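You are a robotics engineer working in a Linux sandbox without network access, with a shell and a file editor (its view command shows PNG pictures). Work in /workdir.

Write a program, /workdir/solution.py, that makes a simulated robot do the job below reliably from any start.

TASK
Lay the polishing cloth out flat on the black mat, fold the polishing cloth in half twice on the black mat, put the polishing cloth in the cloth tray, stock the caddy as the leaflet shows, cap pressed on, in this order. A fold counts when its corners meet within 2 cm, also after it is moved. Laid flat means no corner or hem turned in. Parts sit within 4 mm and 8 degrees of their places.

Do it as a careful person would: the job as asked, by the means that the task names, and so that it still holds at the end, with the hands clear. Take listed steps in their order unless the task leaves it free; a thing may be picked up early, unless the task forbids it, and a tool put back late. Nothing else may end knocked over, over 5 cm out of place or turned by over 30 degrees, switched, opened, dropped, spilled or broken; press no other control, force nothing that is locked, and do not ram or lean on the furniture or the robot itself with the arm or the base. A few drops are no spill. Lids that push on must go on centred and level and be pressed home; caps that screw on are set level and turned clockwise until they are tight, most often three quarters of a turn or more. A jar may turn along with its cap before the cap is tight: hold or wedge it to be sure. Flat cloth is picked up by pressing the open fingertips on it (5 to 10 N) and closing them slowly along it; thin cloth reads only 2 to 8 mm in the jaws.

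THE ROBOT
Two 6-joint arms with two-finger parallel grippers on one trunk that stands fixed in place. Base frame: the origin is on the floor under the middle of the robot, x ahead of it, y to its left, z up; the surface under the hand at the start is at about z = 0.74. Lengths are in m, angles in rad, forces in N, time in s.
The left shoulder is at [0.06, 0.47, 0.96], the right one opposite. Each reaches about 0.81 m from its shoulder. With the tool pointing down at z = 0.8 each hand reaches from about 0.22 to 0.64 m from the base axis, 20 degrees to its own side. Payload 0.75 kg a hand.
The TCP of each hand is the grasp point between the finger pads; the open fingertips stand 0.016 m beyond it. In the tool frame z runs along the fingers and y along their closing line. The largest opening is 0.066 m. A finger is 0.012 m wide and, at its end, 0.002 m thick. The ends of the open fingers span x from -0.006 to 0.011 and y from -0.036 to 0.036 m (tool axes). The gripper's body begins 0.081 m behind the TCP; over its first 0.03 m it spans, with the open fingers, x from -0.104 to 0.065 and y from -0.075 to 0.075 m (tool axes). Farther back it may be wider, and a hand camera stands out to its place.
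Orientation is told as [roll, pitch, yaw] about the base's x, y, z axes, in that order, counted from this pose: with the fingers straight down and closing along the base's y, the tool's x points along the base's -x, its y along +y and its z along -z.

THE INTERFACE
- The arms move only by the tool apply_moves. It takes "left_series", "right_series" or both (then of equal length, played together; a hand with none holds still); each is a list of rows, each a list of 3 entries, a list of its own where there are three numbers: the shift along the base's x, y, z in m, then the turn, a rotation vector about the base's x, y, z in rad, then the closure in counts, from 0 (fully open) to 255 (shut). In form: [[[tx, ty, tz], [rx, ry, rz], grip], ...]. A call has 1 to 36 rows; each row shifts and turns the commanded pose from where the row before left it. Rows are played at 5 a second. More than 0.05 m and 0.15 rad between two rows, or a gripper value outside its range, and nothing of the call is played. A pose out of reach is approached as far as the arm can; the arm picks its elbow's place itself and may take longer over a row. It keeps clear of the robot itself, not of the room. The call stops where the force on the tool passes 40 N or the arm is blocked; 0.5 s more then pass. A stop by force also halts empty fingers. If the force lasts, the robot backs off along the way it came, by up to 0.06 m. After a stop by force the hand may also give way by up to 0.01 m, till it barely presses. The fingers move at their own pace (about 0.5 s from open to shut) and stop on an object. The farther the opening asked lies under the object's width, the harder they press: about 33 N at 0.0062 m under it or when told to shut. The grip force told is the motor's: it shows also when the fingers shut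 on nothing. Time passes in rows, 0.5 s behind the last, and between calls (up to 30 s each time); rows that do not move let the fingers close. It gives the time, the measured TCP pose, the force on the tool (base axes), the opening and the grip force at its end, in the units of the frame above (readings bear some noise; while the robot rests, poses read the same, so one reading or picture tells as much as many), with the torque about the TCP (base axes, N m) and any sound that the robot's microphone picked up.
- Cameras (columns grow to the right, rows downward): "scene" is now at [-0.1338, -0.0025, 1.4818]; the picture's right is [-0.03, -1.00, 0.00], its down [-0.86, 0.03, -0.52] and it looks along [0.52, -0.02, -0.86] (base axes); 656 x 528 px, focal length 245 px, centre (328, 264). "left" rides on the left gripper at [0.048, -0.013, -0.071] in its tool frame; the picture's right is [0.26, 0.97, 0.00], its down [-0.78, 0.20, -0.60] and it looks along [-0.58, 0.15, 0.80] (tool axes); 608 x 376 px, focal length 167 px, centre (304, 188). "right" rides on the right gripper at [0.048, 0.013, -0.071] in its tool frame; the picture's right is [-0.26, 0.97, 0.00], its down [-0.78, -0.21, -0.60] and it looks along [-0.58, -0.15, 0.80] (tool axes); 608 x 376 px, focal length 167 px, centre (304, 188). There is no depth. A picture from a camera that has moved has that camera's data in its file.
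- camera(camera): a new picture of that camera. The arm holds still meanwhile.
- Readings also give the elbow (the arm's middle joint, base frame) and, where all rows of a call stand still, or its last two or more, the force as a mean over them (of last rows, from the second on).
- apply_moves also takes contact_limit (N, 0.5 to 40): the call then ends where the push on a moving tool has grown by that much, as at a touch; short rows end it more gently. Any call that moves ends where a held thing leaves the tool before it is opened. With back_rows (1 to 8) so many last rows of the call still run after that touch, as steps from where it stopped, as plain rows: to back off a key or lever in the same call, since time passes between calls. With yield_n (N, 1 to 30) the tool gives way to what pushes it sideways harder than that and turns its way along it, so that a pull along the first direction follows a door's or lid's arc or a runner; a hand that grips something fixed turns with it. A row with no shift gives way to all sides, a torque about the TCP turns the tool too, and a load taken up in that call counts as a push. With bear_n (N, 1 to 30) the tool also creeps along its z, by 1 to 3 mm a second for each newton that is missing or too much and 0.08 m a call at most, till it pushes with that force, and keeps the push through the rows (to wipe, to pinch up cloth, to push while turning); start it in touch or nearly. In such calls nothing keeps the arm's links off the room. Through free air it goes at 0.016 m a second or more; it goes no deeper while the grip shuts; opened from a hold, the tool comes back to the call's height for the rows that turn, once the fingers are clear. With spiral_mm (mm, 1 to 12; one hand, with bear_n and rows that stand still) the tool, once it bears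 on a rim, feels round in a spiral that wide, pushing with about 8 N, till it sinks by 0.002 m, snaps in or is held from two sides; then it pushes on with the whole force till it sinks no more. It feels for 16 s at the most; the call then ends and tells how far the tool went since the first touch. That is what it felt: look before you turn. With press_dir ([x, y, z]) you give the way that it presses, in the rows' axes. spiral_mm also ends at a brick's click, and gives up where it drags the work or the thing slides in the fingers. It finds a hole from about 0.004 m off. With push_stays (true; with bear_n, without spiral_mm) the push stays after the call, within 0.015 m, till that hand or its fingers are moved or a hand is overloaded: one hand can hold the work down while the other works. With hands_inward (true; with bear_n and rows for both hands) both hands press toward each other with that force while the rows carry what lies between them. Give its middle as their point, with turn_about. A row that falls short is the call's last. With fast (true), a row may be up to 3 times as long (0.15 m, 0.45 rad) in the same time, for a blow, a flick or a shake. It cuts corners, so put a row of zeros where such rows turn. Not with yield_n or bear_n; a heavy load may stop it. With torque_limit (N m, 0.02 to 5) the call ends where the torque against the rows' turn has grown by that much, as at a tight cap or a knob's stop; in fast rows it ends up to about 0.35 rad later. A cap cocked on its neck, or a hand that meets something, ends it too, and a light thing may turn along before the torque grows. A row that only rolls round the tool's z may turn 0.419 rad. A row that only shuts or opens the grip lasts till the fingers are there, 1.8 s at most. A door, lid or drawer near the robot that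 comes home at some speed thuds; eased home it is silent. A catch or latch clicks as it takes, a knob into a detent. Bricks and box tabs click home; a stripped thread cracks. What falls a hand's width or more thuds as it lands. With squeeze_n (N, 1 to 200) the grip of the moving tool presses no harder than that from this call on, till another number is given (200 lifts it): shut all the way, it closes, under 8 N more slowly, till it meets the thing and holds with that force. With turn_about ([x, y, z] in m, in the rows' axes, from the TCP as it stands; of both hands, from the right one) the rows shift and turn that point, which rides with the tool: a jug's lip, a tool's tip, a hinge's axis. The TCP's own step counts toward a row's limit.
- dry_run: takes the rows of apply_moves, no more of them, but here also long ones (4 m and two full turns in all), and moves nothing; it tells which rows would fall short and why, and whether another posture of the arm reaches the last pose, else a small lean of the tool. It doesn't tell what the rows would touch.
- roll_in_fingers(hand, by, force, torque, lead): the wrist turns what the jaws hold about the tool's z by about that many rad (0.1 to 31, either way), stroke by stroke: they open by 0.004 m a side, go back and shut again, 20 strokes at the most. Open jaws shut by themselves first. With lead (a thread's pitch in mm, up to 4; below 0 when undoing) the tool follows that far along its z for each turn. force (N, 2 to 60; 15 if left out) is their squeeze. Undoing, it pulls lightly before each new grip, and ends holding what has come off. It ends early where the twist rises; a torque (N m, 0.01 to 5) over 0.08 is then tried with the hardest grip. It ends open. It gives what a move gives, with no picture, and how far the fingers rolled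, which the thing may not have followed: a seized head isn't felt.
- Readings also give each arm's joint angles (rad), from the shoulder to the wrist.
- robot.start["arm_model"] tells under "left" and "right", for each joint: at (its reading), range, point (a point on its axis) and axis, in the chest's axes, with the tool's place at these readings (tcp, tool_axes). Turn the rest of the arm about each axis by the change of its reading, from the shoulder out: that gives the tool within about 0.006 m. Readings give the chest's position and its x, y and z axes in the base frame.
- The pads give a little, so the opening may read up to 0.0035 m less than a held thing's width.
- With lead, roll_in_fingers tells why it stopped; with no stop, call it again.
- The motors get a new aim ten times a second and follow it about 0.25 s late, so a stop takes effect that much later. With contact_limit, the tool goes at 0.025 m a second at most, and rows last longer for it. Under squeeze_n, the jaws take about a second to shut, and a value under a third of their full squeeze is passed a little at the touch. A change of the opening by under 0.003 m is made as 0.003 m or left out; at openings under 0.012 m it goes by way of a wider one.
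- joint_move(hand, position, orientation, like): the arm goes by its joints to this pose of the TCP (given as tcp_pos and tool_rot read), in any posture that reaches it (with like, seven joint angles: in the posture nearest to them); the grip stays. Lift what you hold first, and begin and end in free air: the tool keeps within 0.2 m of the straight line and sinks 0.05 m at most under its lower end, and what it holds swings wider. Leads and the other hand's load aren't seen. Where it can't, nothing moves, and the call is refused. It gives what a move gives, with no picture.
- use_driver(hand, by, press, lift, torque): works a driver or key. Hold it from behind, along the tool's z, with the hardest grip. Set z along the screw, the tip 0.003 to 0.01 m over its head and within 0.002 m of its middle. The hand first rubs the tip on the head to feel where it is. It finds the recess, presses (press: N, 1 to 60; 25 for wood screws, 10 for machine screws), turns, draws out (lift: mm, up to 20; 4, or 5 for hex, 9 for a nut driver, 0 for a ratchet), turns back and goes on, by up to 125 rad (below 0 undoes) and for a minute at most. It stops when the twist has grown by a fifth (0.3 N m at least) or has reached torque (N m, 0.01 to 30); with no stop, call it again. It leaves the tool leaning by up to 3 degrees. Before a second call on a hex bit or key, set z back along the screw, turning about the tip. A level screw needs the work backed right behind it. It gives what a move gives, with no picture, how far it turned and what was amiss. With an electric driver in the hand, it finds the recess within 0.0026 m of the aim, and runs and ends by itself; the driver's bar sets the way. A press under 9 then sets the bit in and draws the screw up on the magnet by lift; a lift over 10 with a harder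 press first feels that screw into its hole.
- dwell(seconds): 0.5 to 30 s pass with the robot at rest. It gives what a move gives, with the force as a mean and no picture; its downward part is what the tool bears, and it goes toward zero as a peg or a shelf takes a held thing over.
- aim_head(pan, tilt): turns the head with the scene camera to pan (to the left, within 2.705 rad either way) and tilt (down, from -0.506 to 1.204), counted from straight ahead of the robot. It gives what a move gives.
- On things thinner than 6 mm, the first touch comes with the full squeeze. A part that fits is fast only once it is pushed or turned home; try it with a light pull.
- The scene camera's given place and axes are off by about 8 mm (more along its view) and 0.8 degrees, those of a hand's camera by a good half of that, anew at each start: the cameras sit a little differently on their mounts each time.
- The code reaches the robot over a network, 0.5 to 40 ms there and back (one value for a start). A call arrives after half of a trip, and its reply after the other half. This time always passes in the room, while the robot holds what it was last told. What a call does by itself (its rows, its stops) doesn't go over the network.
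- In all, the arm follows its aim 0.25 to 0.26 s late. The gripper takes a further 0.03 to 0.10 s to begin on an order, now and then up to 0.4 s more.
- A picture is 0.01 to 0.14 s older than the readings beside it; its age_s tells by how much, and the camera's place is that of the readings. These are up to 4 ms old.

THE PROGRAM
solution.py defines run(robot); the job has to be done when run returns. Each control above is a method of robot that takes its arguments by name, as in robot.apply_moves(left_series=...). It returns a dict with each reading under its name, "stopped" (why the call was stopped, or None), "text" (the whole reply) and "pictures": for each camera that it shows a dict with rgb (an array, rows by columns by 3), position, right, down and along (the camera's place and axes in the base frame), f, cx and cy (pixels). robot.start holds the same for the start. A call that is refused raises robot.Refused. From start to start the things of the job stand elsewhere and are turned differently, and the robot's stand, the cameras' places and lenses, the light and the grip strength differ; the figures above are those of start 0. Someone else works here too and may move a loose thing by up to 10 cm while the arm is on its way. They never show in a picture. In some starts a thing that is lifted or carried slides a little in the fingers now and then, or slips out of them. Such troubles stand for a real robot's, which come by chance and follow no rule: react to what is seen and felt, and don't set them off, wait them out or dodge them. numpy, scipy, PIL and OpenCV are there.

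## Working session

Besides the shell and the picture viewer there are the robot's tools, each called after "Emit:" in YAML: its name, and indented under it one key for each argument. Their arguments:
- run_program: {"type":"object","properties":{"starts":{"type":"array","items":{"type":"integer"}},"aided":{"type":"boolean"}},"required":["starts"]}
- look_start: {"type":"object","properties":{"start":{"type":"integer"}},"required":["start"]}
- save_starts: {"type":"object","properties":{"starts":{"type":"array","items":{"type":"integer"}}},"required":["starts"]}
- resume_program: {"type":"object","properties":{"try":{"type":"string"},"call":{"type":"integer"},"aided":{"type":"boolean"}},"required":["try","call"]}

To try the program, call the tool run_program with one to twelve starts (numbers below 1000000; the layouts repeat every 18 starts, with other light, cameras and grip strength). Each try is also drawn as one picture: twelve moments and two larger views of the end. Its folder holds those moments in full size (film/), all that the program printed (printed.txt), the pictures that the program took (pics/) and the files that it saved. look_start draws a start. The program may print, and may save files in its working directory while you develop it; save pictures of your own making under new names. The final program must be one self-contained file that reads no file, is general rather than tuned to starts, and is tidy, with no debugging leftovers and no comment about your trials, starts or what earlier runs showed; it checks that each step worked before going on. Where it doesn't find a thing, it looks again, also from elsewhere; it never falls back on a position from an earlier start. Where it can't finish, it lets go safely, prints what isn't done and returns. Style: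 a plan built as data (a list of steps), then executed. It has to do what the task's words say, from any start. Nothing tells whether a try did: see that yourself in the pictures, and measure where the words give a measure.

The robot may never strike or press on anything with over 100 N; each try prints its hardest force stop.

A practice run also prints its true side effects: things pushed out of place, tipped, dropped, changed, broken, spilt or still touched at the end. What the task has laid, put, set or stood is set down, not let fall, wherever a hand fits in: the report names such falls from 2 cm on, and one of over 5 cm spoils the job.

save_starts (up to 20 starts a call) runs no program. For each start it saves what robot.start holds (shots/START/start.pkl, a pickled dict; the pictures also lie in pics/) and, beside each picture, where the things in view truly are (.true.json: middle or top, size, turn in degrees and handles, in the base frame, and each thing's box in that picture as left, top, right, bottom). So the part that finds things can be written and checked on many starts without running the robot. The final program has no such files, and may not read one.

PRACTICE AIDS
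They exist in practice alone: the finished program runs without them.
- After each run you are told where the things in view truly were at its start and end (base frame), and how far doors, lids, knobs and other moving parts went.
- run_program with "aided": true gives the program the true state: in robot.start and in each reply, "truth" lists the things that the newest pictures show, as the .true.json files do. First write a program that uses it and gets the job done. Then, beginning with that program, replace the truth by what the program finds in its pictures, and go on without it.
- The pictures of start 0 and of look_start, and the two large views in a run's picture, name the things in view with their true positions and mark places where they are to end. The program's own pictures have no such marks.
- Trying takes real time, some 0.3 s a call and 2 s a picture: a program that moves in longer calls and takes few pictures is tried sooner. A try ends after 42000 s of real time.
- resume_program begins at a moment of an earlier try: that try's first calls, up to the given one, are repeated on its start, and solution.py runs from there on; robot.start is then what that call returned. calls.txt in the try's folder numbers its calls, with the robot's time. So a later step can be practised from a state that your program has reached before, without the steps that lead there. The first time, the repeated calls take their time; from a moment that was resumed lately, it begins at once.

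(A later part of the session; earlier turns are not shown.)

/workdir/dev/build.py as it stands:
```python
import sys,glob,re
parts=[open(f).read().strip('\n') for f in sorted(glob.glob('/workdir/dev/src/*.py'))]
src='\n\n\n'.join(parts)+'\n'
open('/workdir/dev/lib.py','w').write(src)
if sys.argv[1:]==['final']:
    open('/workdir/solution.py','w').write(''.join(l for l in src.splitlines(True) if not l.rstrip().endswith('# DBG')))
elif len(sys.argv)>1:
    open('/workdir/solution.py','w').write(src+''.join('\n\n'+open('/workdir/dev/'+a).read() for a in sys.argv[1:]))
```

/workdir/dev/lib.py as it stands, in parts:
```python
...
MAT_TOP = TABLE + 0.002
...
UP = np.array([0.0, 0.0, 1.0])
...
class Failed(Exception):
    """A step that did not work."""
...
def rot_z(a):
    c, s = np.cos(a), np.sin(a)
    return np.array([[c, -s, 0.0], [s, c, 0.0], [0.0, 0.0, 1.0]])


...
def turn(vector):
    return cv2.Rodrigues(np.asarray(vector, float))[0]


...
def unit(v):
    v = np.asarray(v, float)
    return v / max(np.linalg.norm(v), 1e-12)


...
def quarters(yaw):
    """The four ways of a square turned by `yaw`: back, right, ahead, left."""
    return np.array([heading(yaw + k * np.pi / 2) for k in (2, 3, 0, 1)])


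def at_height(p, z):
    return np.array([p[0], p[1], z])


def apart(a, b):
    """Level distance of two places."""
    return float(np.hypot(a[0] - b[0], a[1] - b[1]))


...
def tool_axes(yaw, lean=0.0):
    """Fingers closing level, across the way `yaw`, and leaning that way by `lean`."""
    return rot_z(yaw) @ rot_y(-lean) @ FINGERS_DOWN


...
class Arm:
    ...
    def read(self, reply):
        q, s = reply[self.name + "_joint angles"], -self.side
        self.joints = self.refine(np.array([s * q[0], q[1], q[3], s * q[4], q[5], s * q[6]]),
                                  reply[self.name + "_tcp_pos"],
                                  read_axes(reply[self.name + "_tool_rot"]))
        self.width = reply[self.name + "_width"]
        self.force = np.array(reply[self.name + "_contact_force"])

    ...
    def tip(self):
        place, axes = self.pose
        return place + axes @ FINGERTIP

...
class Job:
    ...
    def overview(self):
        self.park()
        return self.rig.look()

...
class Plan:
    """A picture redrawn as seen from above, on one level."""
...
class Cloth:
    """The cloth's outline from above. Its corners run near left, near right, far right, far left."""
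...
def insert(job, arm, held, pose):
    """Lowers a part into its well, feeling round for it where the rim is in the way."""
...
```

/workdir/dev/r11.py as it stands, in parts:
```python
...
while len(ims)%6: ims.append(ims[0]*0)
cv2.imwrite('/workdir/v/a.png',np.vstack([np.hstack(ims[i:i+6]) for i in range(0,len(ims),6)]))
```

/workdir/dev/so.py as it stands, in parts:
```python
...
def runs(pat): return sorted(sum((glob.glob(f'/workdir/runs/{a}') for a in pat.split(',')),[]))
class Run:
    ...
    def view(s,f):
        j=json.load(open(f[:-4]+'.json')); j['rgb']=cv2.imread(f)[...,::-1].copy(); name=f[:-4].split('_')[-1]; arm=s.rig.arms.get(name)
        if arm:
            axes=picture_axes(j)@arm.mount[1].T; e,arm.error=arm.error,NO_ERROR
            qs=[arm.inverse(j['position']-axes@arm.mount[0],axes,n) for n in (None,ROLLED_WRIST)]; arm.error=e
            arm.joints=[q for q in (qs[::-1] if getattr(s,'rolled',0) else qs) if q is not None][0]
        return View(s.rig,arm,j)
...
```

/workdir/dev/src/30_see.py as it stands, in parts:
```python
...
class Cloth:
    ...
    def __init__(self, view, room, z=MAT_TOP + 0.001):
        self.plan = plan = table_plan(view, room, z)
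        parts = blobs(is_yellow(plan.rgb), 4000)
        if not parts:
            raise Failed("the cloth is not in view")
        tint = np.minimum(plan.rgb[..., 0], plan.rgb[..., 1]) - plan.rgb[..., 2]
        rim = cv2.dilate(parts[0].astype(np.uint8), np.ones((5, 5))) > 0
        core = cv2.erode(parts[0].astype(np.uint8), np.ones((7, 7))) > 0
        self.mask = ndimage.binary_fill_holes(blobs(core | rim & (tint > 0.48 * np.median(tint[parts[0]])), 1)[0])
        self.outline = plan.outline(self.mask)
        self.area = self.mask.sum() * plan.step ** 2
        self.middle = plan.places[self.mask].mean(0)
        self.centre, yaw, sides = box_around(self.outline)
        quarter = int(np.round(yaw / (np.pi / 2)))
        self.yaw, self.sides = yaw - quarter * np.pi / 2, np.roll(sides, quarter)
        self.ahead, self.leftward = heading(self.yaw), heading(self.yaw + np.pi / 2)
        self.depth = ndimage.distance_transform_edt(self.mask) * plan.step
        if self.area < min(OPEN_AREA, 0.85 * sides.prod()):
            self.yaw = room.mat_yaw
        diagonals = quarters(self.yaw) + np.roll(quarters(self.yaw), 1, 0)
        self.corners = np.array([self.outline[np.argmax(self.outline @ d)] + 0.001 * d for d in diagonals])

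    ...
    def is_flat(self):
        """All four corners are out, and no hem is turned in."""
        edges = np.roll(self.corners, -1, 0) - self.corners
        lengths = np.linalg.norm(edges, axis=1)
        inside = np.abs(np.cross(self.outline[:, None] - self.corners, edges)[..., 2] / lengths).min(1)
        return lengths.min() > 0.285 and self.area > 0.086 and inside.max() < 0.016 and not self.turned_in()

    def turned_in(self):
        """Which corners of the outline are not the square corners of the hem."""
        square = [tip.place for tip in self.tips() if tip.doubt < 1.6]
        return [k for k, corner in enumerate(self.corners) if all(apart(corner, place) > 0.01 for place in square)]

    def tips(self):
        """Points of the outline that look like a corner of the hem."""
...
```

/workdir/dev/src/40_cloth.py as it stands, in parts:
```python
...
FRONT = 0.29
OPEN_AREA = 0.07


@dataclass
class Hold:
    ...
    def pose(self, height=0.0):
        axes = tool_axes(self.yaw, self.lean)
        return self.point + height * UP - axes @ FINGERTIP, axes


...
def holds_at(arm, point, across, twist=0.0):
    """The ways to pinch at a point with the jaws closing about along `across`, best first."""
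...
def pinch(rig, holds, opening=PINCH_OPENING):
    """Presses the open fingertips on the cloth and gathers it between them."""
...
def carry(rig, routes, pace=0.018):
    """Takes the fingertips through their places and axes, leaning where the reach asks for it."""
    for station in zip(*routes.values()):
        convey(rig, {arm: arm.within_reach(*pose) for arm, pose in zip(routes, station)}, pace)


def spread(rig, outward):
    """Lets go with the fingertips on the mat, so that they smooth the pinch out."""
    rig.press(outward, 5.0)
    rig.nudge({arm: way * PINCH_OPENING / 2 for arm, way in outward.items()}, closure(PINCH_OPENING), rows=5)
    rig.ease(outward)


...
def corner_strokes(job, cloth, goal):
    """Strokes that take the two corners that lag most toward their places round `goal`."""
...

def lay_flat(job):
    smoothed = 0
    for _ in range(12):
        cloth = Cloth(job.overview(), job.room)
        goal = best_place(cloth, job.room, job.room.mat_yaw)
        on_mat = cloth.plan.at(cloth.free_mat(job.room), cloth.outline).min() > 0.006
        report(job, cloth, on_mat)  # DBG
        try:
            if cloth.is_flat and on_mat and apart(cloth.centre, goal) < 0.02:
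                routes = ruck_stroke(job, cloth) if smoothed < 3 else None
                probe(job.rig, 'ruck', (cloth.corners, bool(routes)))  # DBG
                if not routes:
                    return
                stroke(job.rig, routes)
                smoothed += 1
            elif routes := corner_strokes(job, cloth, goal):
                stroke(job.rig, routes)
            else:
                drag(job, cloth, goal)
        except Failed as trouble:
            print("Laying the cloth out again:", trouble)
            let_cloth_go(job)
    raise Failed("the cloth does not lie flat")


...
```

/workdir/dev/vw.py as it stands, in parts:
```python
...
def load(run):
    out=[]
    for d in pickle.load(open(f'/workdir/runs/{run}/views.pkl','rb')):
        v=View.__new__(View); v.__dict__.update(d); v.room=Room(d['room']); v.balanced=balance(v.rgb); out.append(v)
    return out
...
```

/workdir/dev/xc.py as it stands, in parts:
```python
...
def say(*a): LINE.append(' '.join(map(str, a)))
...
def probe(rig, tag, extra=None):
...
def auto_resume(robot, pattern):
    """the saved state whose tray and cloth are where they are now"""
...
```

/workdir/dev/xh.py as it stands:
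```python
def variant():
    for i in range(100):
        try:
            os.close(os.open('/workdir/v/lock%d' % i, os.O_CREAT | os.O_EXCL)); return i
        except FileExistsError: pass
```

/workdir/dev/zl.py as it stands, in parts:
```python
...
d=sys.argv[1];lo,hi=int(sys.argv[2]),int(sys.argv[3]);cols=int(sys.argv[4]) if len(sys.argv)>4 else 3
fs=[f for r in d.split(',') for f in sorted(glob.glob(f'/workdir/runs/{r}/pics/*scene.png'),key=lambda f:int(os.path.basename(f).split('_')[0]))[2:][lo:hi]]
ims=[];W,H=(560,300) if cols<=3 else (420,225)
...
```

```bash
cd /workdir; cat > dev/r16.py <<'EOF'
import sys; sys.path.insert(0,'/workdir/dev')
from so import *
for r in runs(sys.argv[1]):
    R=Run(r); out=[]
    for f in R.scenes[3:2+int(sys.argv[2])]:
        try: c=Cloth(R.view(f),R.room)
        except Failed: continue
        dg=quarters(c.yaw)+np.roll(quarters(c.yaw),1,0)
        box=c.centre+dg@rot_z(c.yaw)*np.r_[c.sides,0]/2@rot_z(c.yaw).T
        lag=np.linalg.norm(box-c.corners,axis=1)
        out.append('a%d %s%s'%(c.area*1e3,','.join('%d'%(l*1e3) for l in lag),'F'*bool(c.is_flat)))
        if c.is_flat: break
    print(R.name,' | '.join(out))
EOF
python3 dev/r16.py '129_*,125_*' 12
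```

```text
125_456 a65 43,37,45,54 | a81 6,3,6,10 | a89 2,11,7,13F
125_457 a83 2,23,10,18 | a90 1,14,9,14F
125_458 a87 1,35,13,12 | a84 2,9,9,9 | a90 2,11,11,11F
125_459 a81 3,41,10,26 | a83 11,1,8,17 | a89 0,9,7,13F
125_460 a76 10,14,15,34 | a88 0,13,12,8F
125_461 a81 1,31,8,14 | a85 2,14,13,10 | a89 0,12,13,14F
125_462 a78 21,37,9,13 | a88 2,11,10,8F
125_463 a86 1,60,11,18 | a83 1,31,14,32 | a86 8,3,9,10 | a90 1,10,7,10F
125_464 a81 1,29,12,24 | a85 0,16,10,10 | a90 0,10,8,12F
125_465 a86 0,20,14,14 | a84 3,6,7,10 | a90 2,9,9,11F
125_466 a79 6,29,11,24 | a80 2,6,8,9 | a88 1,8,8,12F
125_469 a86 2,7,6,0 | a86 4,2,6,10 | a89 0,11,11,15F
129_467 a64 39,42,81,18 | a75 1,35,68,9 | a80 1,16,63,12 | a81 0,17,72,9 | a80 2,19,68,11 | a82 1,11,55,12 | a82 1,17,53,8 | a84 1,13,48,10 | a84 2,12,45,11 | a85 1,10,43,12 | a84 2,9,44,9
129_468 a66 67,74,41,58 | a85 1,13,10,10 | a86 0,14,7,12F
129_470 a65 30,41,22,40 | a81 4,34,12,10 | a87 2,11,7,18F
129_471 a89 2,14,10,0 | a88 0,12,8,10F
129_472 a85 39,1,13,18 | a76 46,67,17,7 | a88 0,21,7,10F
129_473 a78 21,20,24,41 | a87 1,14,13,7F
129_485 a65 67,73,35,57 | a81 3,54,5,10 | a85 1,17,6,11 | a85 1,16,8,12 | a86 0,13,6,13F
129_486 a69 6,51,13,14 | a85 2,23,6,8 | a87 1,11,4,11F
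129_488 a70 22,46,23,6 | a80 8,46,11,8 | a85 2,19,5,16 | a87 1,13,5,9 | a86 1,13,13,14F
129_491 a75 3,48,48,14 | a84 3,17,43,12 | a85 3,10,41,11 | a85 1,20,44,12 | a85 1,11,39,17 | a85 2,20,42,14 | a85 2,15,39,17 | a86 2,17,32,13 | a86 1,10,35,16 | a86 2,16,25,17 | a87 1,12,23,17
```

```bash
cd /workdir; python3 - <<'EOF'
p='dev/src/30_see.py'; s=open(p).read()
s=s.replace('''        return lengths.min() > 0.285 and self.area > 0.086 and inside.max() < 0.016 and not self.turned_in()

    def turned_in(self):
        """Which corners of the outline are not the square corners of the hem."""
        square = [tip.place for tip in self.tips() if tip.doubt < 1.6]
        return [k for k, corner in enumerate(self.corners) if all(apart(corner, place) > 0.01 for place in square)]
''','''        square = [tip.place for tip in self.tips() if tip.doubt < 1.6]
        return (lengths.min() > 0.285 and self.area > 0.086 and inside.max() < 0.016
                and all(any(apart(corner, place) < 0.01 for place in square) for corner in self.corners))
''')
s=s.replace('''        self.depth = ndimage''','''        normals = quarters(self.yaw) * np.tile(self.sides, 2)[:, None] / 2
        self.box = self.centre + normals + np.roll(normals, 1, 0)
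        self.depth = ndimage''')
open(p,'w').write(s)
p='dev/src/40_cloth.py'; s=open(p).read()
s=s.replace('''def lay_flat(job):
    smoothed = 0
    for _ in range(12):
        cloth = Cloth(job.overview(), job.room)
''','''def free_corner(job, cloth, k):
    """Raises the cloth behind a corner that is turned in till the corner hangs, and lays it down trailing."""
    out = unit(cloth.box[k] - cloth.centre)
    length = min(2 * np.linalg.norm(cloth.outline - cloth.box[k], axis=1).min() + 0.03, 0.14)
    point = at_height(cloth.box[k] - length * out, MAT_TOP)
    holds = [hold for arm in job.rig.arms.values() for hold in holds_at(arm, point, np.cross(UP, out), 0.4)[:1]]
    if not holds:
        raise Failed("the turned-in corner is out of reach")
    hold = min(holds, key=lambda hold: hold.cost)
    pinch(job.rig, [hold], 0.04)
    for gone, height in ((0.0, 1.15), (0.35, 0.65), (0.7, 0.25), (0.9, 0.1)):
        carry(job.rig, {hold.arm: [(point + length * (height * UP - gone * out), hold.pose()[1])]})
        probe(job.rig, 'freed')  # DBG
    spread(job.rig, {hold.arm: 0 * UP})


def lay_flat(job):
    smoothed, lagged = 0, np.zeros(4)
    for _ in range(12):
        cloth = Cloth(job.overview(), job.room)
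        lagged = (lagged + 1) * (np.linalg.norm(cloth.box - cloth.corners, axis=1) > 0.028) * (cloth.area > OPEN_AREA)
''')
s=s.replace('''            elif routes := corner_strokes(job, cloth, goal):''','''            elif lagged.max() >= 3:
                k, lagged = lagged.argmax(), np.zeros(4)
                free_corner(job, cloth, k)
            elif routes := corner_strokes(job, cloth, goal):''')
open(p,'w').write(s)
EOF
cat > dev/x55.py <<'EOF'
def main(robot):
    try:
        job = auto_resume(robot, '129_*[69][17]'); STAGE[0] = 'flat'; PICS.append('freed'); rig = job.rig
        cloth = Cloth(job.overview(), job.room); k = np.linalg.norm(cloth.box - cloth.corners, axis=1).argmax(); say('k', k)
        free_corner(job, cloth, k); lay_flat(job); say('flat%d' % TIMES[0])
    finally: print(' | '.join(LINE))
EOF
rm -f v/lock*; python3 dev/build.py dbg.py xh.py xc.py x55.py
```

```text
(no output)
```

Emit:
resume_program:
  try: "129_start467"
  call: 96
  aided: true

```text
start 467: the program ran to its end; ended at 357 s after 123 calls; force stops 0; side effects: none; picture: runs/130_start467/film.png
truly, at the start (base frame, m): polishing cloth middle [0.363, 0.294, 0.754], its own corners [[0.311, 0.366, 0.741], [0.277, 0.201, 0.745], [0.458, 0.208, 0.755], [0.456, 0.375, 0.741]], 37% lying open; black mat top [0.455, -0.05, 0.742], turned -90.0 degrees; cloth tray top [0.405, -0.427, 0.744], turned -105.0 degrees; cleaning caddy middle [0.559, 0.204, 0.757], turned 107.0 degrees; dropper bottle middle [0.753, -0.406, 0.78], turned -103.0 degrees; dust blower middle [0.599, -0.289, 0.797], turned 49.0 degrees; swab tube middle [0.665, -0.5, 0.78], turned 71.0 degrees; dropper cap middle [0.749, -0.347, 0.75], turned 21.0 degrees; cloth tray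 middle [0.405, -0.427, 0.752], turned -105.0 degrees
truly, at the end (base frame, m): polishing cloth middle [0.42, -0.07, 0.744], its own corners [[0.27, 0.087, 0.743], [0.266, -0.213, 0.743], [0.564, -0.214, 0.748], [0.569, 0.077, 0.743]], 100% lying open; black mat top [0.455, -0.05, 0.742], turned -90.0 degrees; cloth tray top [0.405, -0.427, 0.744], turned -105.0 degrees; cleaning caddy middle [0.559, 0.204, 0.757], turned 107.0 degrees; dropper bottle middle [0.753, -0.406, 0.78], turned -103.0 degrees; dust blower middle [0.599, -0.289, 0.797], turned 49.0 degrees; swab tube middle [0.665, -0.5, 0.78], turned 71.0 degrees; dropper cap middle [0.749, -0.347, 0.75], turned 21.0 degrees; cloth tray middle [0.405, -0.427, 0.752], turned -105.0 degrees
k 2 | r297/291 | r301/296 | r301/301 | flat8
```

Emit:
resume_program:
  try: "129_start491"
  call: 92
  aided: true

```text
start 491: the program ran to its end; ended at 439 s after 179 calls; force stops 0; side effects: lens cloth is still touched; picture: runs/131_start491/film.png
truly, at the start (base frame, m): polishing cloth middle [0.409, 0.319, 0.741], its own corners [[0.254, 0.477, 0.741], [0.251, 0.175, 0.741], [0.555, 0.167, 0.742], [0.558, 0.467, 0.741]], 100% lying open; black mat top [0.455, -0.05, 0.742], turned -90.0 degrees; cloth tray top [0.38, -0.397, 0.744], turned -94.0 degrees; cleaning caddy middle [0.594, 0.324, 0.756], turned 98.0 degrees; dropper bottle middle [0.705, -0.269, 0.78], turned 14.0 degrees; dust blower middle [0.714, -0.375, 0.797], turned 174.0 degrees; swab tube middle [0.567, -0.531, 0.78], turned 108.0 degrees; dropper cap middle [0.612, -0.306, 0.75], turned 33.0 degrees; cloth tray middle [0.38, -0.397, 0.752], turned -94.0 degrees
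truly, at the end (base frame, m): polishing cloth middle [0.448, -0.109, 0.747], its own corners [[0.371, 0.084, 0.743], [0.273, -0.196, 0.743], [0.558, -0.161, 0.746], [0.628, -0.076, 0.743]], 75% lying open; black mat top [0.455, -0.05, 0.742], turned -90.0 degrees; cloth tray top [0.38, -0.397, 0.744], turned -94.0 degrees; cleaning caddy middle [0.594, 0.324, 0.756], turned 98.0 degrees; dropper bottle middle [0.705, -0.269, 0.78], turned 14.0 degrees; dust blower middle [0.714, -0.375, 0.797], turned 174.0 degrees; dropper cap middle [0.612, -0.306, 0.75], turned 33.0 degrees; cloth tray middle [0.38, -0.397, 0.752], turned -94.0 degrees; leaflet middle [0.857, 0.046, 0.873], turned -85.0 degrees
k 2
ERR Failed('the cloth does not lie flat') ['main:2481', 'lay_flat:1138']
```

```bash
cd /workdir; cat > dev/lf.py <<'EOF'
# lay_flat sequence: lf.py RUN first count cols [calibration run]
import sys; sys.path.insert(0,'/workdir/dev')
from so import *
r=runs(sys.argv[1])[0]; R=Run(runs(sys.argv[5])[0] if len(sys.argv)>5 else r); a,n,cols=map(int,sys.argv[2:5]); tiles=[]
sc=sorted(glob.glob(r+'/pics/*scene.png'),key=lambda f:int(os.path.basename(f).split('_')[0]))
if len(sys.argv)<=5: sc=R.scenes
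for f in sc[a:a+n]:
    v=R.view(f); p=Plan(v,MAT_TOP,(0.19,-0.3),(0.7,0.3 if len(sys.argv)>5 else .5),0.002); im=np.ascontiguousarray(np.clip(p.rgb,0,255).astype(np.uint8)[::-1,::-1,::-1])
    cv2.putText(im,os.path.basename(f)[:3],(3,14),0,.5,(255,255,255),1); tiles.append(im)
while len(tiles)%cols: tiles.append(0*tiles[0])
cv2.imwrite('/workdir/v/a.png',np.vstack([np.hstack(tiles[i:i+cols]) for i in range(0,len(tiles),cols)]))
EOF
ls runs/130_start467/pics/*scene.png | wc -l; ls runs/131_start491/pics/*scene.png | wc -l; python3 dev/lf.py '130_*467' 1 12 6 '129_*467'; cp v/a.png v/b.png;  python3 dev/lf.py '131_*491' 1 18 6 '129_*491'; python3 -c "
import cv2,numpy as np
cv2.imwrite('v/a.png',np.vstack([cv2.imread('v/b.png'),cv2.imread('v/a.png')]))"
```

```text
15
19
```

View /workdir/v/a.png

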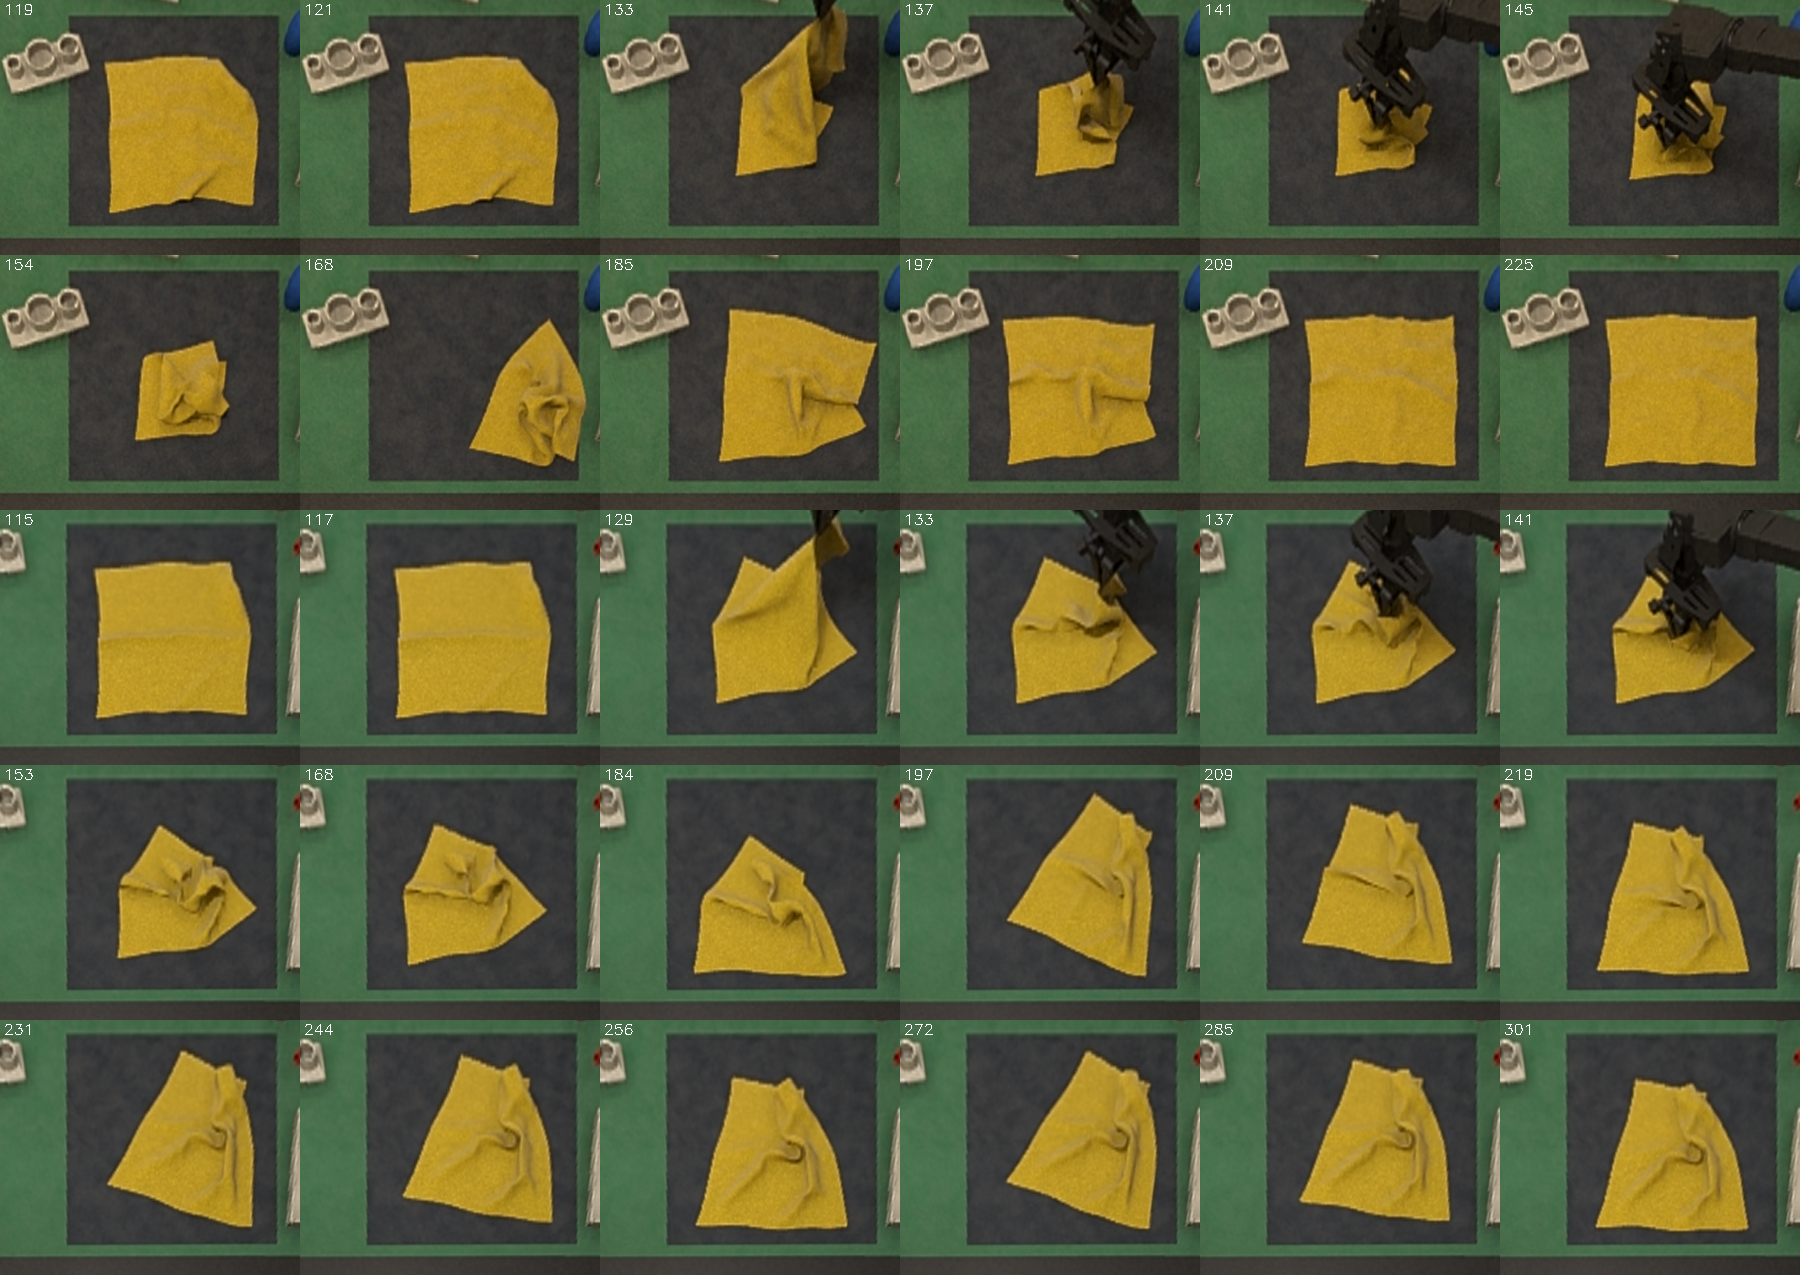

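```bash
cd /workdir; python3 - <<'EOF'
p='dev/src/40_cloth.py'; s=open(p).read()
old=s[s.index("def free_corner"):s.index("def lay_flat")]
new='''def free_corner(job, cloth, k):
    """Pinches a ridge behind a corner that is turned in, and tips it up till the corner springs out."""
    out = unit(cloth.box[k] - cloth.centre)
    length = min(2 * np.linalg.norm(cloth.outline - cloth.box[k], axis=1).min() + FREE_BEHIND, 0.12)
    point = at_height(cloth.box[k] - length * out, MAT_TOP)
    holds = [hold for arm in job.rig.arms.values() for hold in holds_at(arm, point, np.cross(UP, out), 0.4)[:1]]
    if not holds:
        raise Failed("the turned-in corner is out of reach")
    hold = min(holds, key=lambda hold: hold.cost)
    pinch(job.rig, [hold], 0.04)
    for gone, height, tilt in FREE:
        axes = turn(tilt * np.cross(out, UP)) @ tool_axes(hold.yaw)
        carry(job.rig, {hold.arm: [(point + length * (height * UP - gone * out), axes)]})
        probe(job.rig, 'freed')  # DBG
    spread(job.rig, {hold.arm: 0 * UP})


'''
s=s.replace(old,new).replace("OPEN_AREA = 0.07\n","OPEN_AREA = 0.07\nFREE_BEHIND = 0.015\nFREE = ((0.0, 0.55, 0.6), (0.1, 0.25, 0.5), (0.15, 0.12, 0.2))\n")
open(p,'w').write(s)
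EOF
rm -f v/lock*; python3 dev/build.py dbg.py xh.py xc.py x55.py
```

```text
(no output)
```

Emit:
resume_program:
  try: "129_start467"
  call: 96
  aided: true

```text
start 467: the program ran to its end; ended at 498 s after 231 calls; force stops 0; side effects: none; picture: runs/132_start467/film.png
truly, at the start (base frame, m): polishing cloth middle [0.363, 0.294, 0.754], its own corners [[0.311, 0.366, 0.741], [0.277, 0.201, 0.745], [0.458, 0.208, 0.755], [0.456, 0.375, 0.741]], 37% lying open; black mat top [0.455, -0.05, 0.742], turned -90.0 degrees; cloth tray top [0.405, -0.427, 0.744], turned -105.0 degrees; cleaning caddy middle [0.559, 0.204, 0.757], turned 107.0 degrees; dropper bottle middle [0.753, -0.406, 0.78], turned -103.0 degrees; dust blower middle [0.599, -0.289, 0.797], turned 49.0 degrees; swab tube middle [0.665, -0.5, 0.78], turned 71.0 degrees; dropper cap middle [0.749, -0.347, 0.75], turned 21.0 degrees; cloth tray middle [0.405, -0.427, 0.752], turned -105.0 degrees
truly, at the end (base frame, m): polishing cloth middle [0.422, -0.068, 0.745], its own corners [[0.271, 0.083, 0.743], [0.276, -0.216, 0.745], [0.491, -0.137, 0.745], [0.567, 0.079, 0.743]], 93% lying open; black mat top [0.455, -0.05, 0.742], turned -90.0 degrees; cloth tray top [0.405, -0.427, 0.744], turned -105.0 degrees; cleaning caddy middle [0.559, 0.204, 0.757], turned 107.0 degrees; dropper bottle middle [0.753, -0.406, 0.78], turned -103.0 degrees; dust blower middle [0.599, -0.289, 0.797], turned 49.0 degrees; swab tube middle [0.665, -0.5, 0.78], turned 71.0 degrees; dropper cap middle [0.749, -0.347, 0.75], turned 21.0 degrees; cloth tray middle [0.405, -0.427, 0.752], turned -105.0 degrees
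k 2
ERR Failed('the cloth does not lie flat') ['main:2484', 'lay_flat:1141']
```

Emit:
resume_program:
  try: "129_start491"
  call: 92
  aided: true

```text
start 491: the program ran to its end; ended at 353 s after 142 calls; force stops 0; side effects: none; picture: runs/133_start491/film.png
truly, at the start (base frame, m): polishing cloth middle [0.409, 0.319, 0.741], its own corners [[0.254, 0.477, 0.741], [0.251, 0.175, 0.741], [0.555, 0.167, 0.742], [0.558, 0.467, 0.741]], 100% lying open; black mat top [0.455, -0.05, 0.742], turned -90.0 degrees; cloth tray top [0.38, -0.397, 0.744], turned -94.0 degrees; cleaning caddy middle [0.594, 0.324, 0.756], turned 98.0 degrees; dropper bottle middle [0.705, -0.269, 0.78], turned 14.0 degrees; dust blower middle [0.714, -0.375, 0.797], turned 174.0 degrees; swab tube middle [0.567, -0.531, 0.78], turned 108.0 degrees; dropper cap middle [0.612, -0.306, 0.75], turned 33.0 degrees; cloth tray middle [0.38, -0.397, 0.752], turned -94.0 degrees
truly, at the end (base frame, m): polishing cloth middle [0.426, -0.055, 0.743], its own corners [[0.271, 0.104, 0.743], [0.27, -0.198, 0.743], [0.572, -0.2, 0.743], [0.573, 0.095, 0.743]], 100% lying open; black mat top [0.455, -0.05, 0.742], turned -90.0 degrees; cloth tray top [0.38, -0.397, 0.744], turned -94.0 degrees; cleaning caddy middle [0.594, 0.324, 0.756], turned 98.0 degrees; dropper bottle middle [0.705, -0.269, 0.78], turned 14.0 degrees; dust blower middle [0.714, -0.375, 0.797], turned 174.0 degrees; swab tube middle [0.567, -0.531, 0.78], turned 108.0 degrees; dropper cap middle [0.612, -0.306, 0.75], turned 33.0 degrees; cloth tray middle [0.38, -0.397, 0.752], turned -94.0 degrees
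k 2 | r298/302 | r294/300 | r300/303 | flat9
```

```bash
cd /workdir; python3 dev/lf.py '132_*467' 2 12 6 '129_*467'; cp v/a.png v/b.png;  python3 dev/lf.py '133_*491' 2 12 6 '129_*491'; python3 -c "
import cv2,numpy as np
cv2.imwrite('v/a.png',np.vstack([cv2.imread('v/b.png'),cv2.imread('v/a.png')]))"
```

```text
(no output)
```

View /workdir/v/a.png

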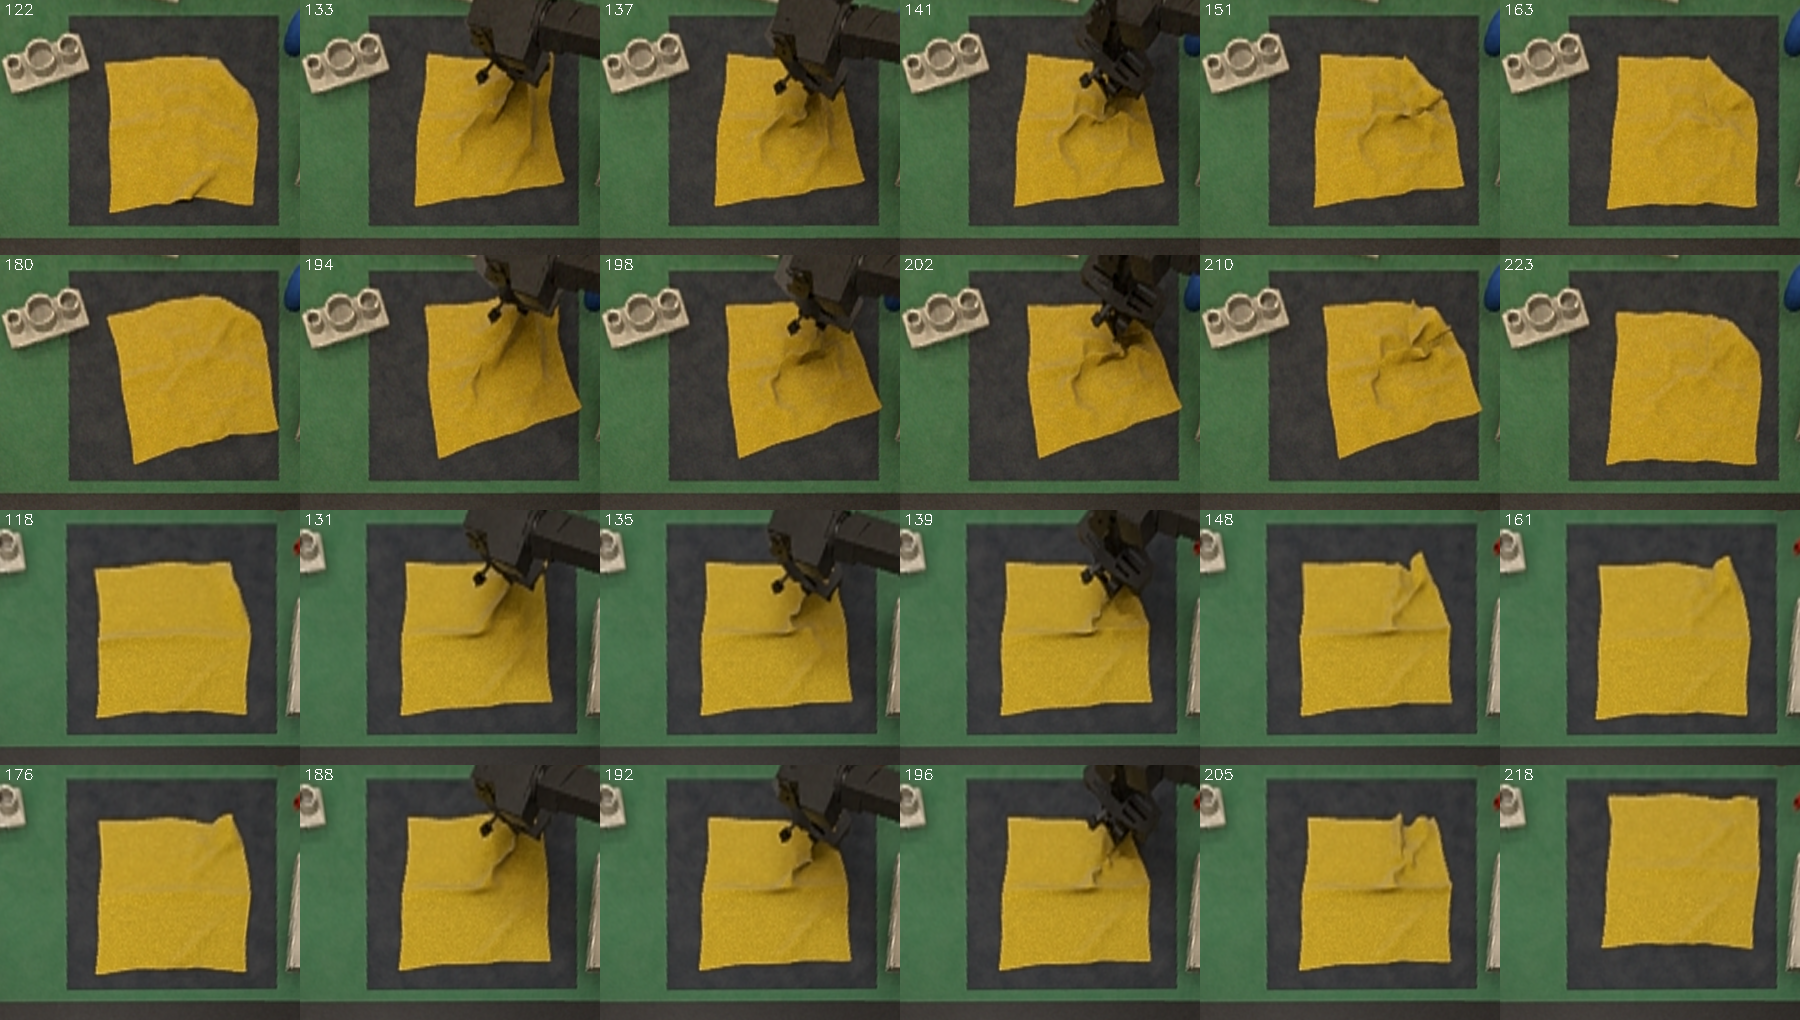

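```bash
cd /workdir; cat > dev/r17.py <<'EOF'
import sys,glob,pickle,numpy as np
mm=lambda v:(np.asarray(v)*1e3).round().astype(int).tolist()
out=np.array([1,-1,0])/2**.5; side=np.array([1,1,0])/2**.5
for d in sorted(sum((glob.glob('runs/'+a) for a in sys.argv[1].split(',')),[])):
    R=[r for r in pickle.load(open(d+'/res.pkl','rb')) if r['tag']=='freed']
    print(d[5:],' | '.join('w%.1f h%d c%s'%(r['w'][1]*1e3,(r['R'][2]-.742)*1e3,mm([(r['c'][2]-r['R'])@out,(r['c'][2]-r['R'])@side,r['c'][2][2]-.742])) for r in R))
EOF
python3 dev/r17.py '130_*,131_*,132_*,133_*'
```

```text
130_start467 w2.0 h159 c[48, -37, 63] | w2.0 h91 c[53, -47, 2] | w2.0 h43 c[85, -63, 1] | w2.0 h13 c[84, -70, 25]
131_start491 w1.6 h126 c[55, 10, 67] | w1.6 h68 c[56, 31, 14] | w1.6 h40 c[44, 55, 2] | w1.6 h10 c[28, 70, 2]
132_start467 w2.8 h65 c[-8, -1, 65] | w2.8 h37 c[-7, -1, 37] | w2.8 h15 c[-8, -1, 17] | w2.2 h63 c[2, 1, 64] | w2.2 h38 c[2, 0, 38] | w2.2 h14 c[3, 1, 13] | w2.0 h63 c[7, 1, 67] | w2.0 h39 c[7, 2, 43] | w2.0 h13 c[9, 1, 14] | w1.8 h60 c[3, 1, 70] | w1.8 h35 c[3, 0, 44] | w1.8 h14 c[7, 0, 22]
133_start491 w1.9 h51 c[48, 26, 39] | w1.9 h30 c[52, 19, 16] | w1.9 h10 c[46, 46, 2] | w1.9 h43 c[42, 6, 82] | w1.9 h25 c[44, 6, 60] | w1.9 h9 c[52, 10, 34]
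```

```bash
cd /workdir; sed -i 's/^FREE_BEHIND = .*/FREE_BEHIND = 0.03/; s/^FREE = .*/FREE = ((-0.1, 0.72, 0.6), (0.05, 0.33, 0.6), (0.15, 0.1, 0.3))/; s/+ FREE_BEHIND, 0.12)/+ FREE_BEHIND, 0.15)/' dev/src/40_cloth.py; rm -f v/lock*; python3 dev/build.py dbg.py xh.py xc.py x55.py
```

```text
(no output)
```

Emit:
resume_program:
  try: "129_start467"
  call: 96
  aided: true

```text
start 467: the program ran to its end; ended at 325 s after 102 calls; force stops 0; side effects: none; picture: runs/134_start467/film.png
truly, at the start (base frame, m): polishing cloth middle [0.363, 0.294, 0.754], its own corners [[0.311, 0.366, 0.741], [0.277, 0.201, 0.745], [0.458, 0.208, 0.755], [0.456, 0.375, 0.741]], 37% lying open; black mat top [0.455, -0.05, 0.742], turned -90.0 degrees; cloth tray top [0.405, -0.427, 0.744], turned -105.0 degrees; cleaning caddy middle [0.559, 0.204, 0.757], turned 107.0 degrees; dropper bottle middle [0.753, -0.406, 0.78], turned -103.0 degrees; dust blower middle [0.599, -0.289, 0.797], turned 49.0 degrees; swab tube middle [0.665, -0.5, 0.78], turned 71.0 degrees; dropper cap middle [0.749, -0.347, 0.75], turned 21.0 degrees; cloth tray middle [0.405, -0.427, 0.752], turned -105.0 degrees
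truly, at the end (base frame, m): polishing cloth middle [0.432, -0.073, 0.744], its own corners [[0.278, 0.081, 0.743], [0.282, -0.216, 0.745], [0.576, -0.221, 0.749], [0.575, 0.076, 0.743]], 99% lying open; black mat top [0.455, -0.05, 0.742], turned -90.0 degrees; cloth tray top [0.405, -0.427, 0.744], turned -105.0 degrees; cleaning caddy middle [0.559, 0.204, 0.757], turned 107.0 degrees; dropper bottle middle [0.753, -0.406, 0.78], turned -103.0 degrees; dust blower middle [0.599, -0.289, 0.797], turned 49.0 degrees; swab tube middle [0.665, -0.5, 0.78], turned 71.0 degrees; dropper cap middle [0.749, -0.347, 0.75], turned 21.0 degrees; cloth tray middle [0.405, -0.427, 0.752], turned -105.0 degrees
k 2 | r295/296 | r301/297 | r300/301 | flat7
```

Emit:
resume_program:
  try: "129_start491"
  call: 92
  aided: true

```text
start 491: the program ran to its end; ended at 483 s after 225 calls; force stops 0; side effects: none; picture: runs/135_start491/film.png
truly, at the start (base frame, m): polishing cloth middle [0.409, 0.319, 0.741], its own corners [[0.254, 0.477, 0.741], [0.251, 0.175, 0.741], [0.555, 0.167, 0.742], [0.558, 0.467, 0.741]], 100% lying open; black mat top [0.455, -0.05, 0.742], turned -90.0 degrees; cloth tray top [0.38, -0.397, 0.744], turned -94.0 degrees; cleaning caddy middle [0.594, 0.324, 0.756], turned 98.0 degrees; dropper bottle middle [0.705, -0.269, 0.78], turned 14.0 degrees; dust blower middle [0.714, -0.375, 0.797], turned 174.0 degrees; swab tube middle [0.567, -0.531, 0.78], turned 108.0 degrees; dropper cap middle [0.612, -0.306, 0.75], turned 33.0 degrees; cloth tray middle [0.38, -0.397, 0.752], turned -94.0 degrees
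truly, at the end (base frame, m): polishing cloth middle [0.434, -0.049, 0.743], its own corners [[0.275, 0.1, 0.743], [0.289, -0.199, 0.743], [0.585, -0.183, 0.743], [0.567, 0.111, 0.743]], 99% lying open; black mat top [0.455, -0.05, 0.742], turned -90.0 degrees; cleaning caddy middle [0.594, 0.324, 0.756], turned 98.0 degrees; dropper bottle middle [0.705, -0.269, 0.78], turned 14.0 degrees; dust blower middle [0.714, -0.375, 0.797], turned 174.0 degrees; swab tube middle [0.567, -0.531, 0.78], turned 108.0 degrees; dropper cap middle [0.612, -0.306, 0.75], turned 33.0 degrees; leaflet middle [0.857, 0.046, 0.873], turned -85.0 degrees
k 2
ERR Failed('the cloth does not lie flat') ['main:2484', 'lay_flat:1141']
```

```bash
cd /workdir; python3 dev/r17.py '134_*,135_*'; python3 dev/lf.py '134_*467' 3 12 6 '129_*467'; cp v/a.png v/b.png;  python3 dev/lf.py '135_*491' 3 12 6 '129_*491'; python3 -c "
import cv2,numpy as np
cv2.imwrite('v/a.png',np.vstack([cv2.imread('v/b.png'),cv2.imread('v/a.png')]))"
```

```text
134_start467 w2.0 h107 c[32, 65, 31] | w2.0 h57 c[46, 56, 7] | w2.0 h15 c[63, 57, 8]
135_start491 w1.6 h74 c[54, 34, 45] | w1.6 h48 c[59, 31, 15] | w1.6 h11 c[76, 35, 2] | w1.9 h71 c[36, 25, 48] | w1.9 h44 c[39, 23, 21] | w1.9 h8 c[49, 15, 1] | w1.6 h72 c[46, 14, 61] | w1.6 h44 c[48, 2, 28] | w1.6 h9 c[57, 9, 1] | w2.4 h76 c[41, 10, 39] | w2.4 h46 c[53, 17, 17] | w2.4 h11 c[55, 13, 4]
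```

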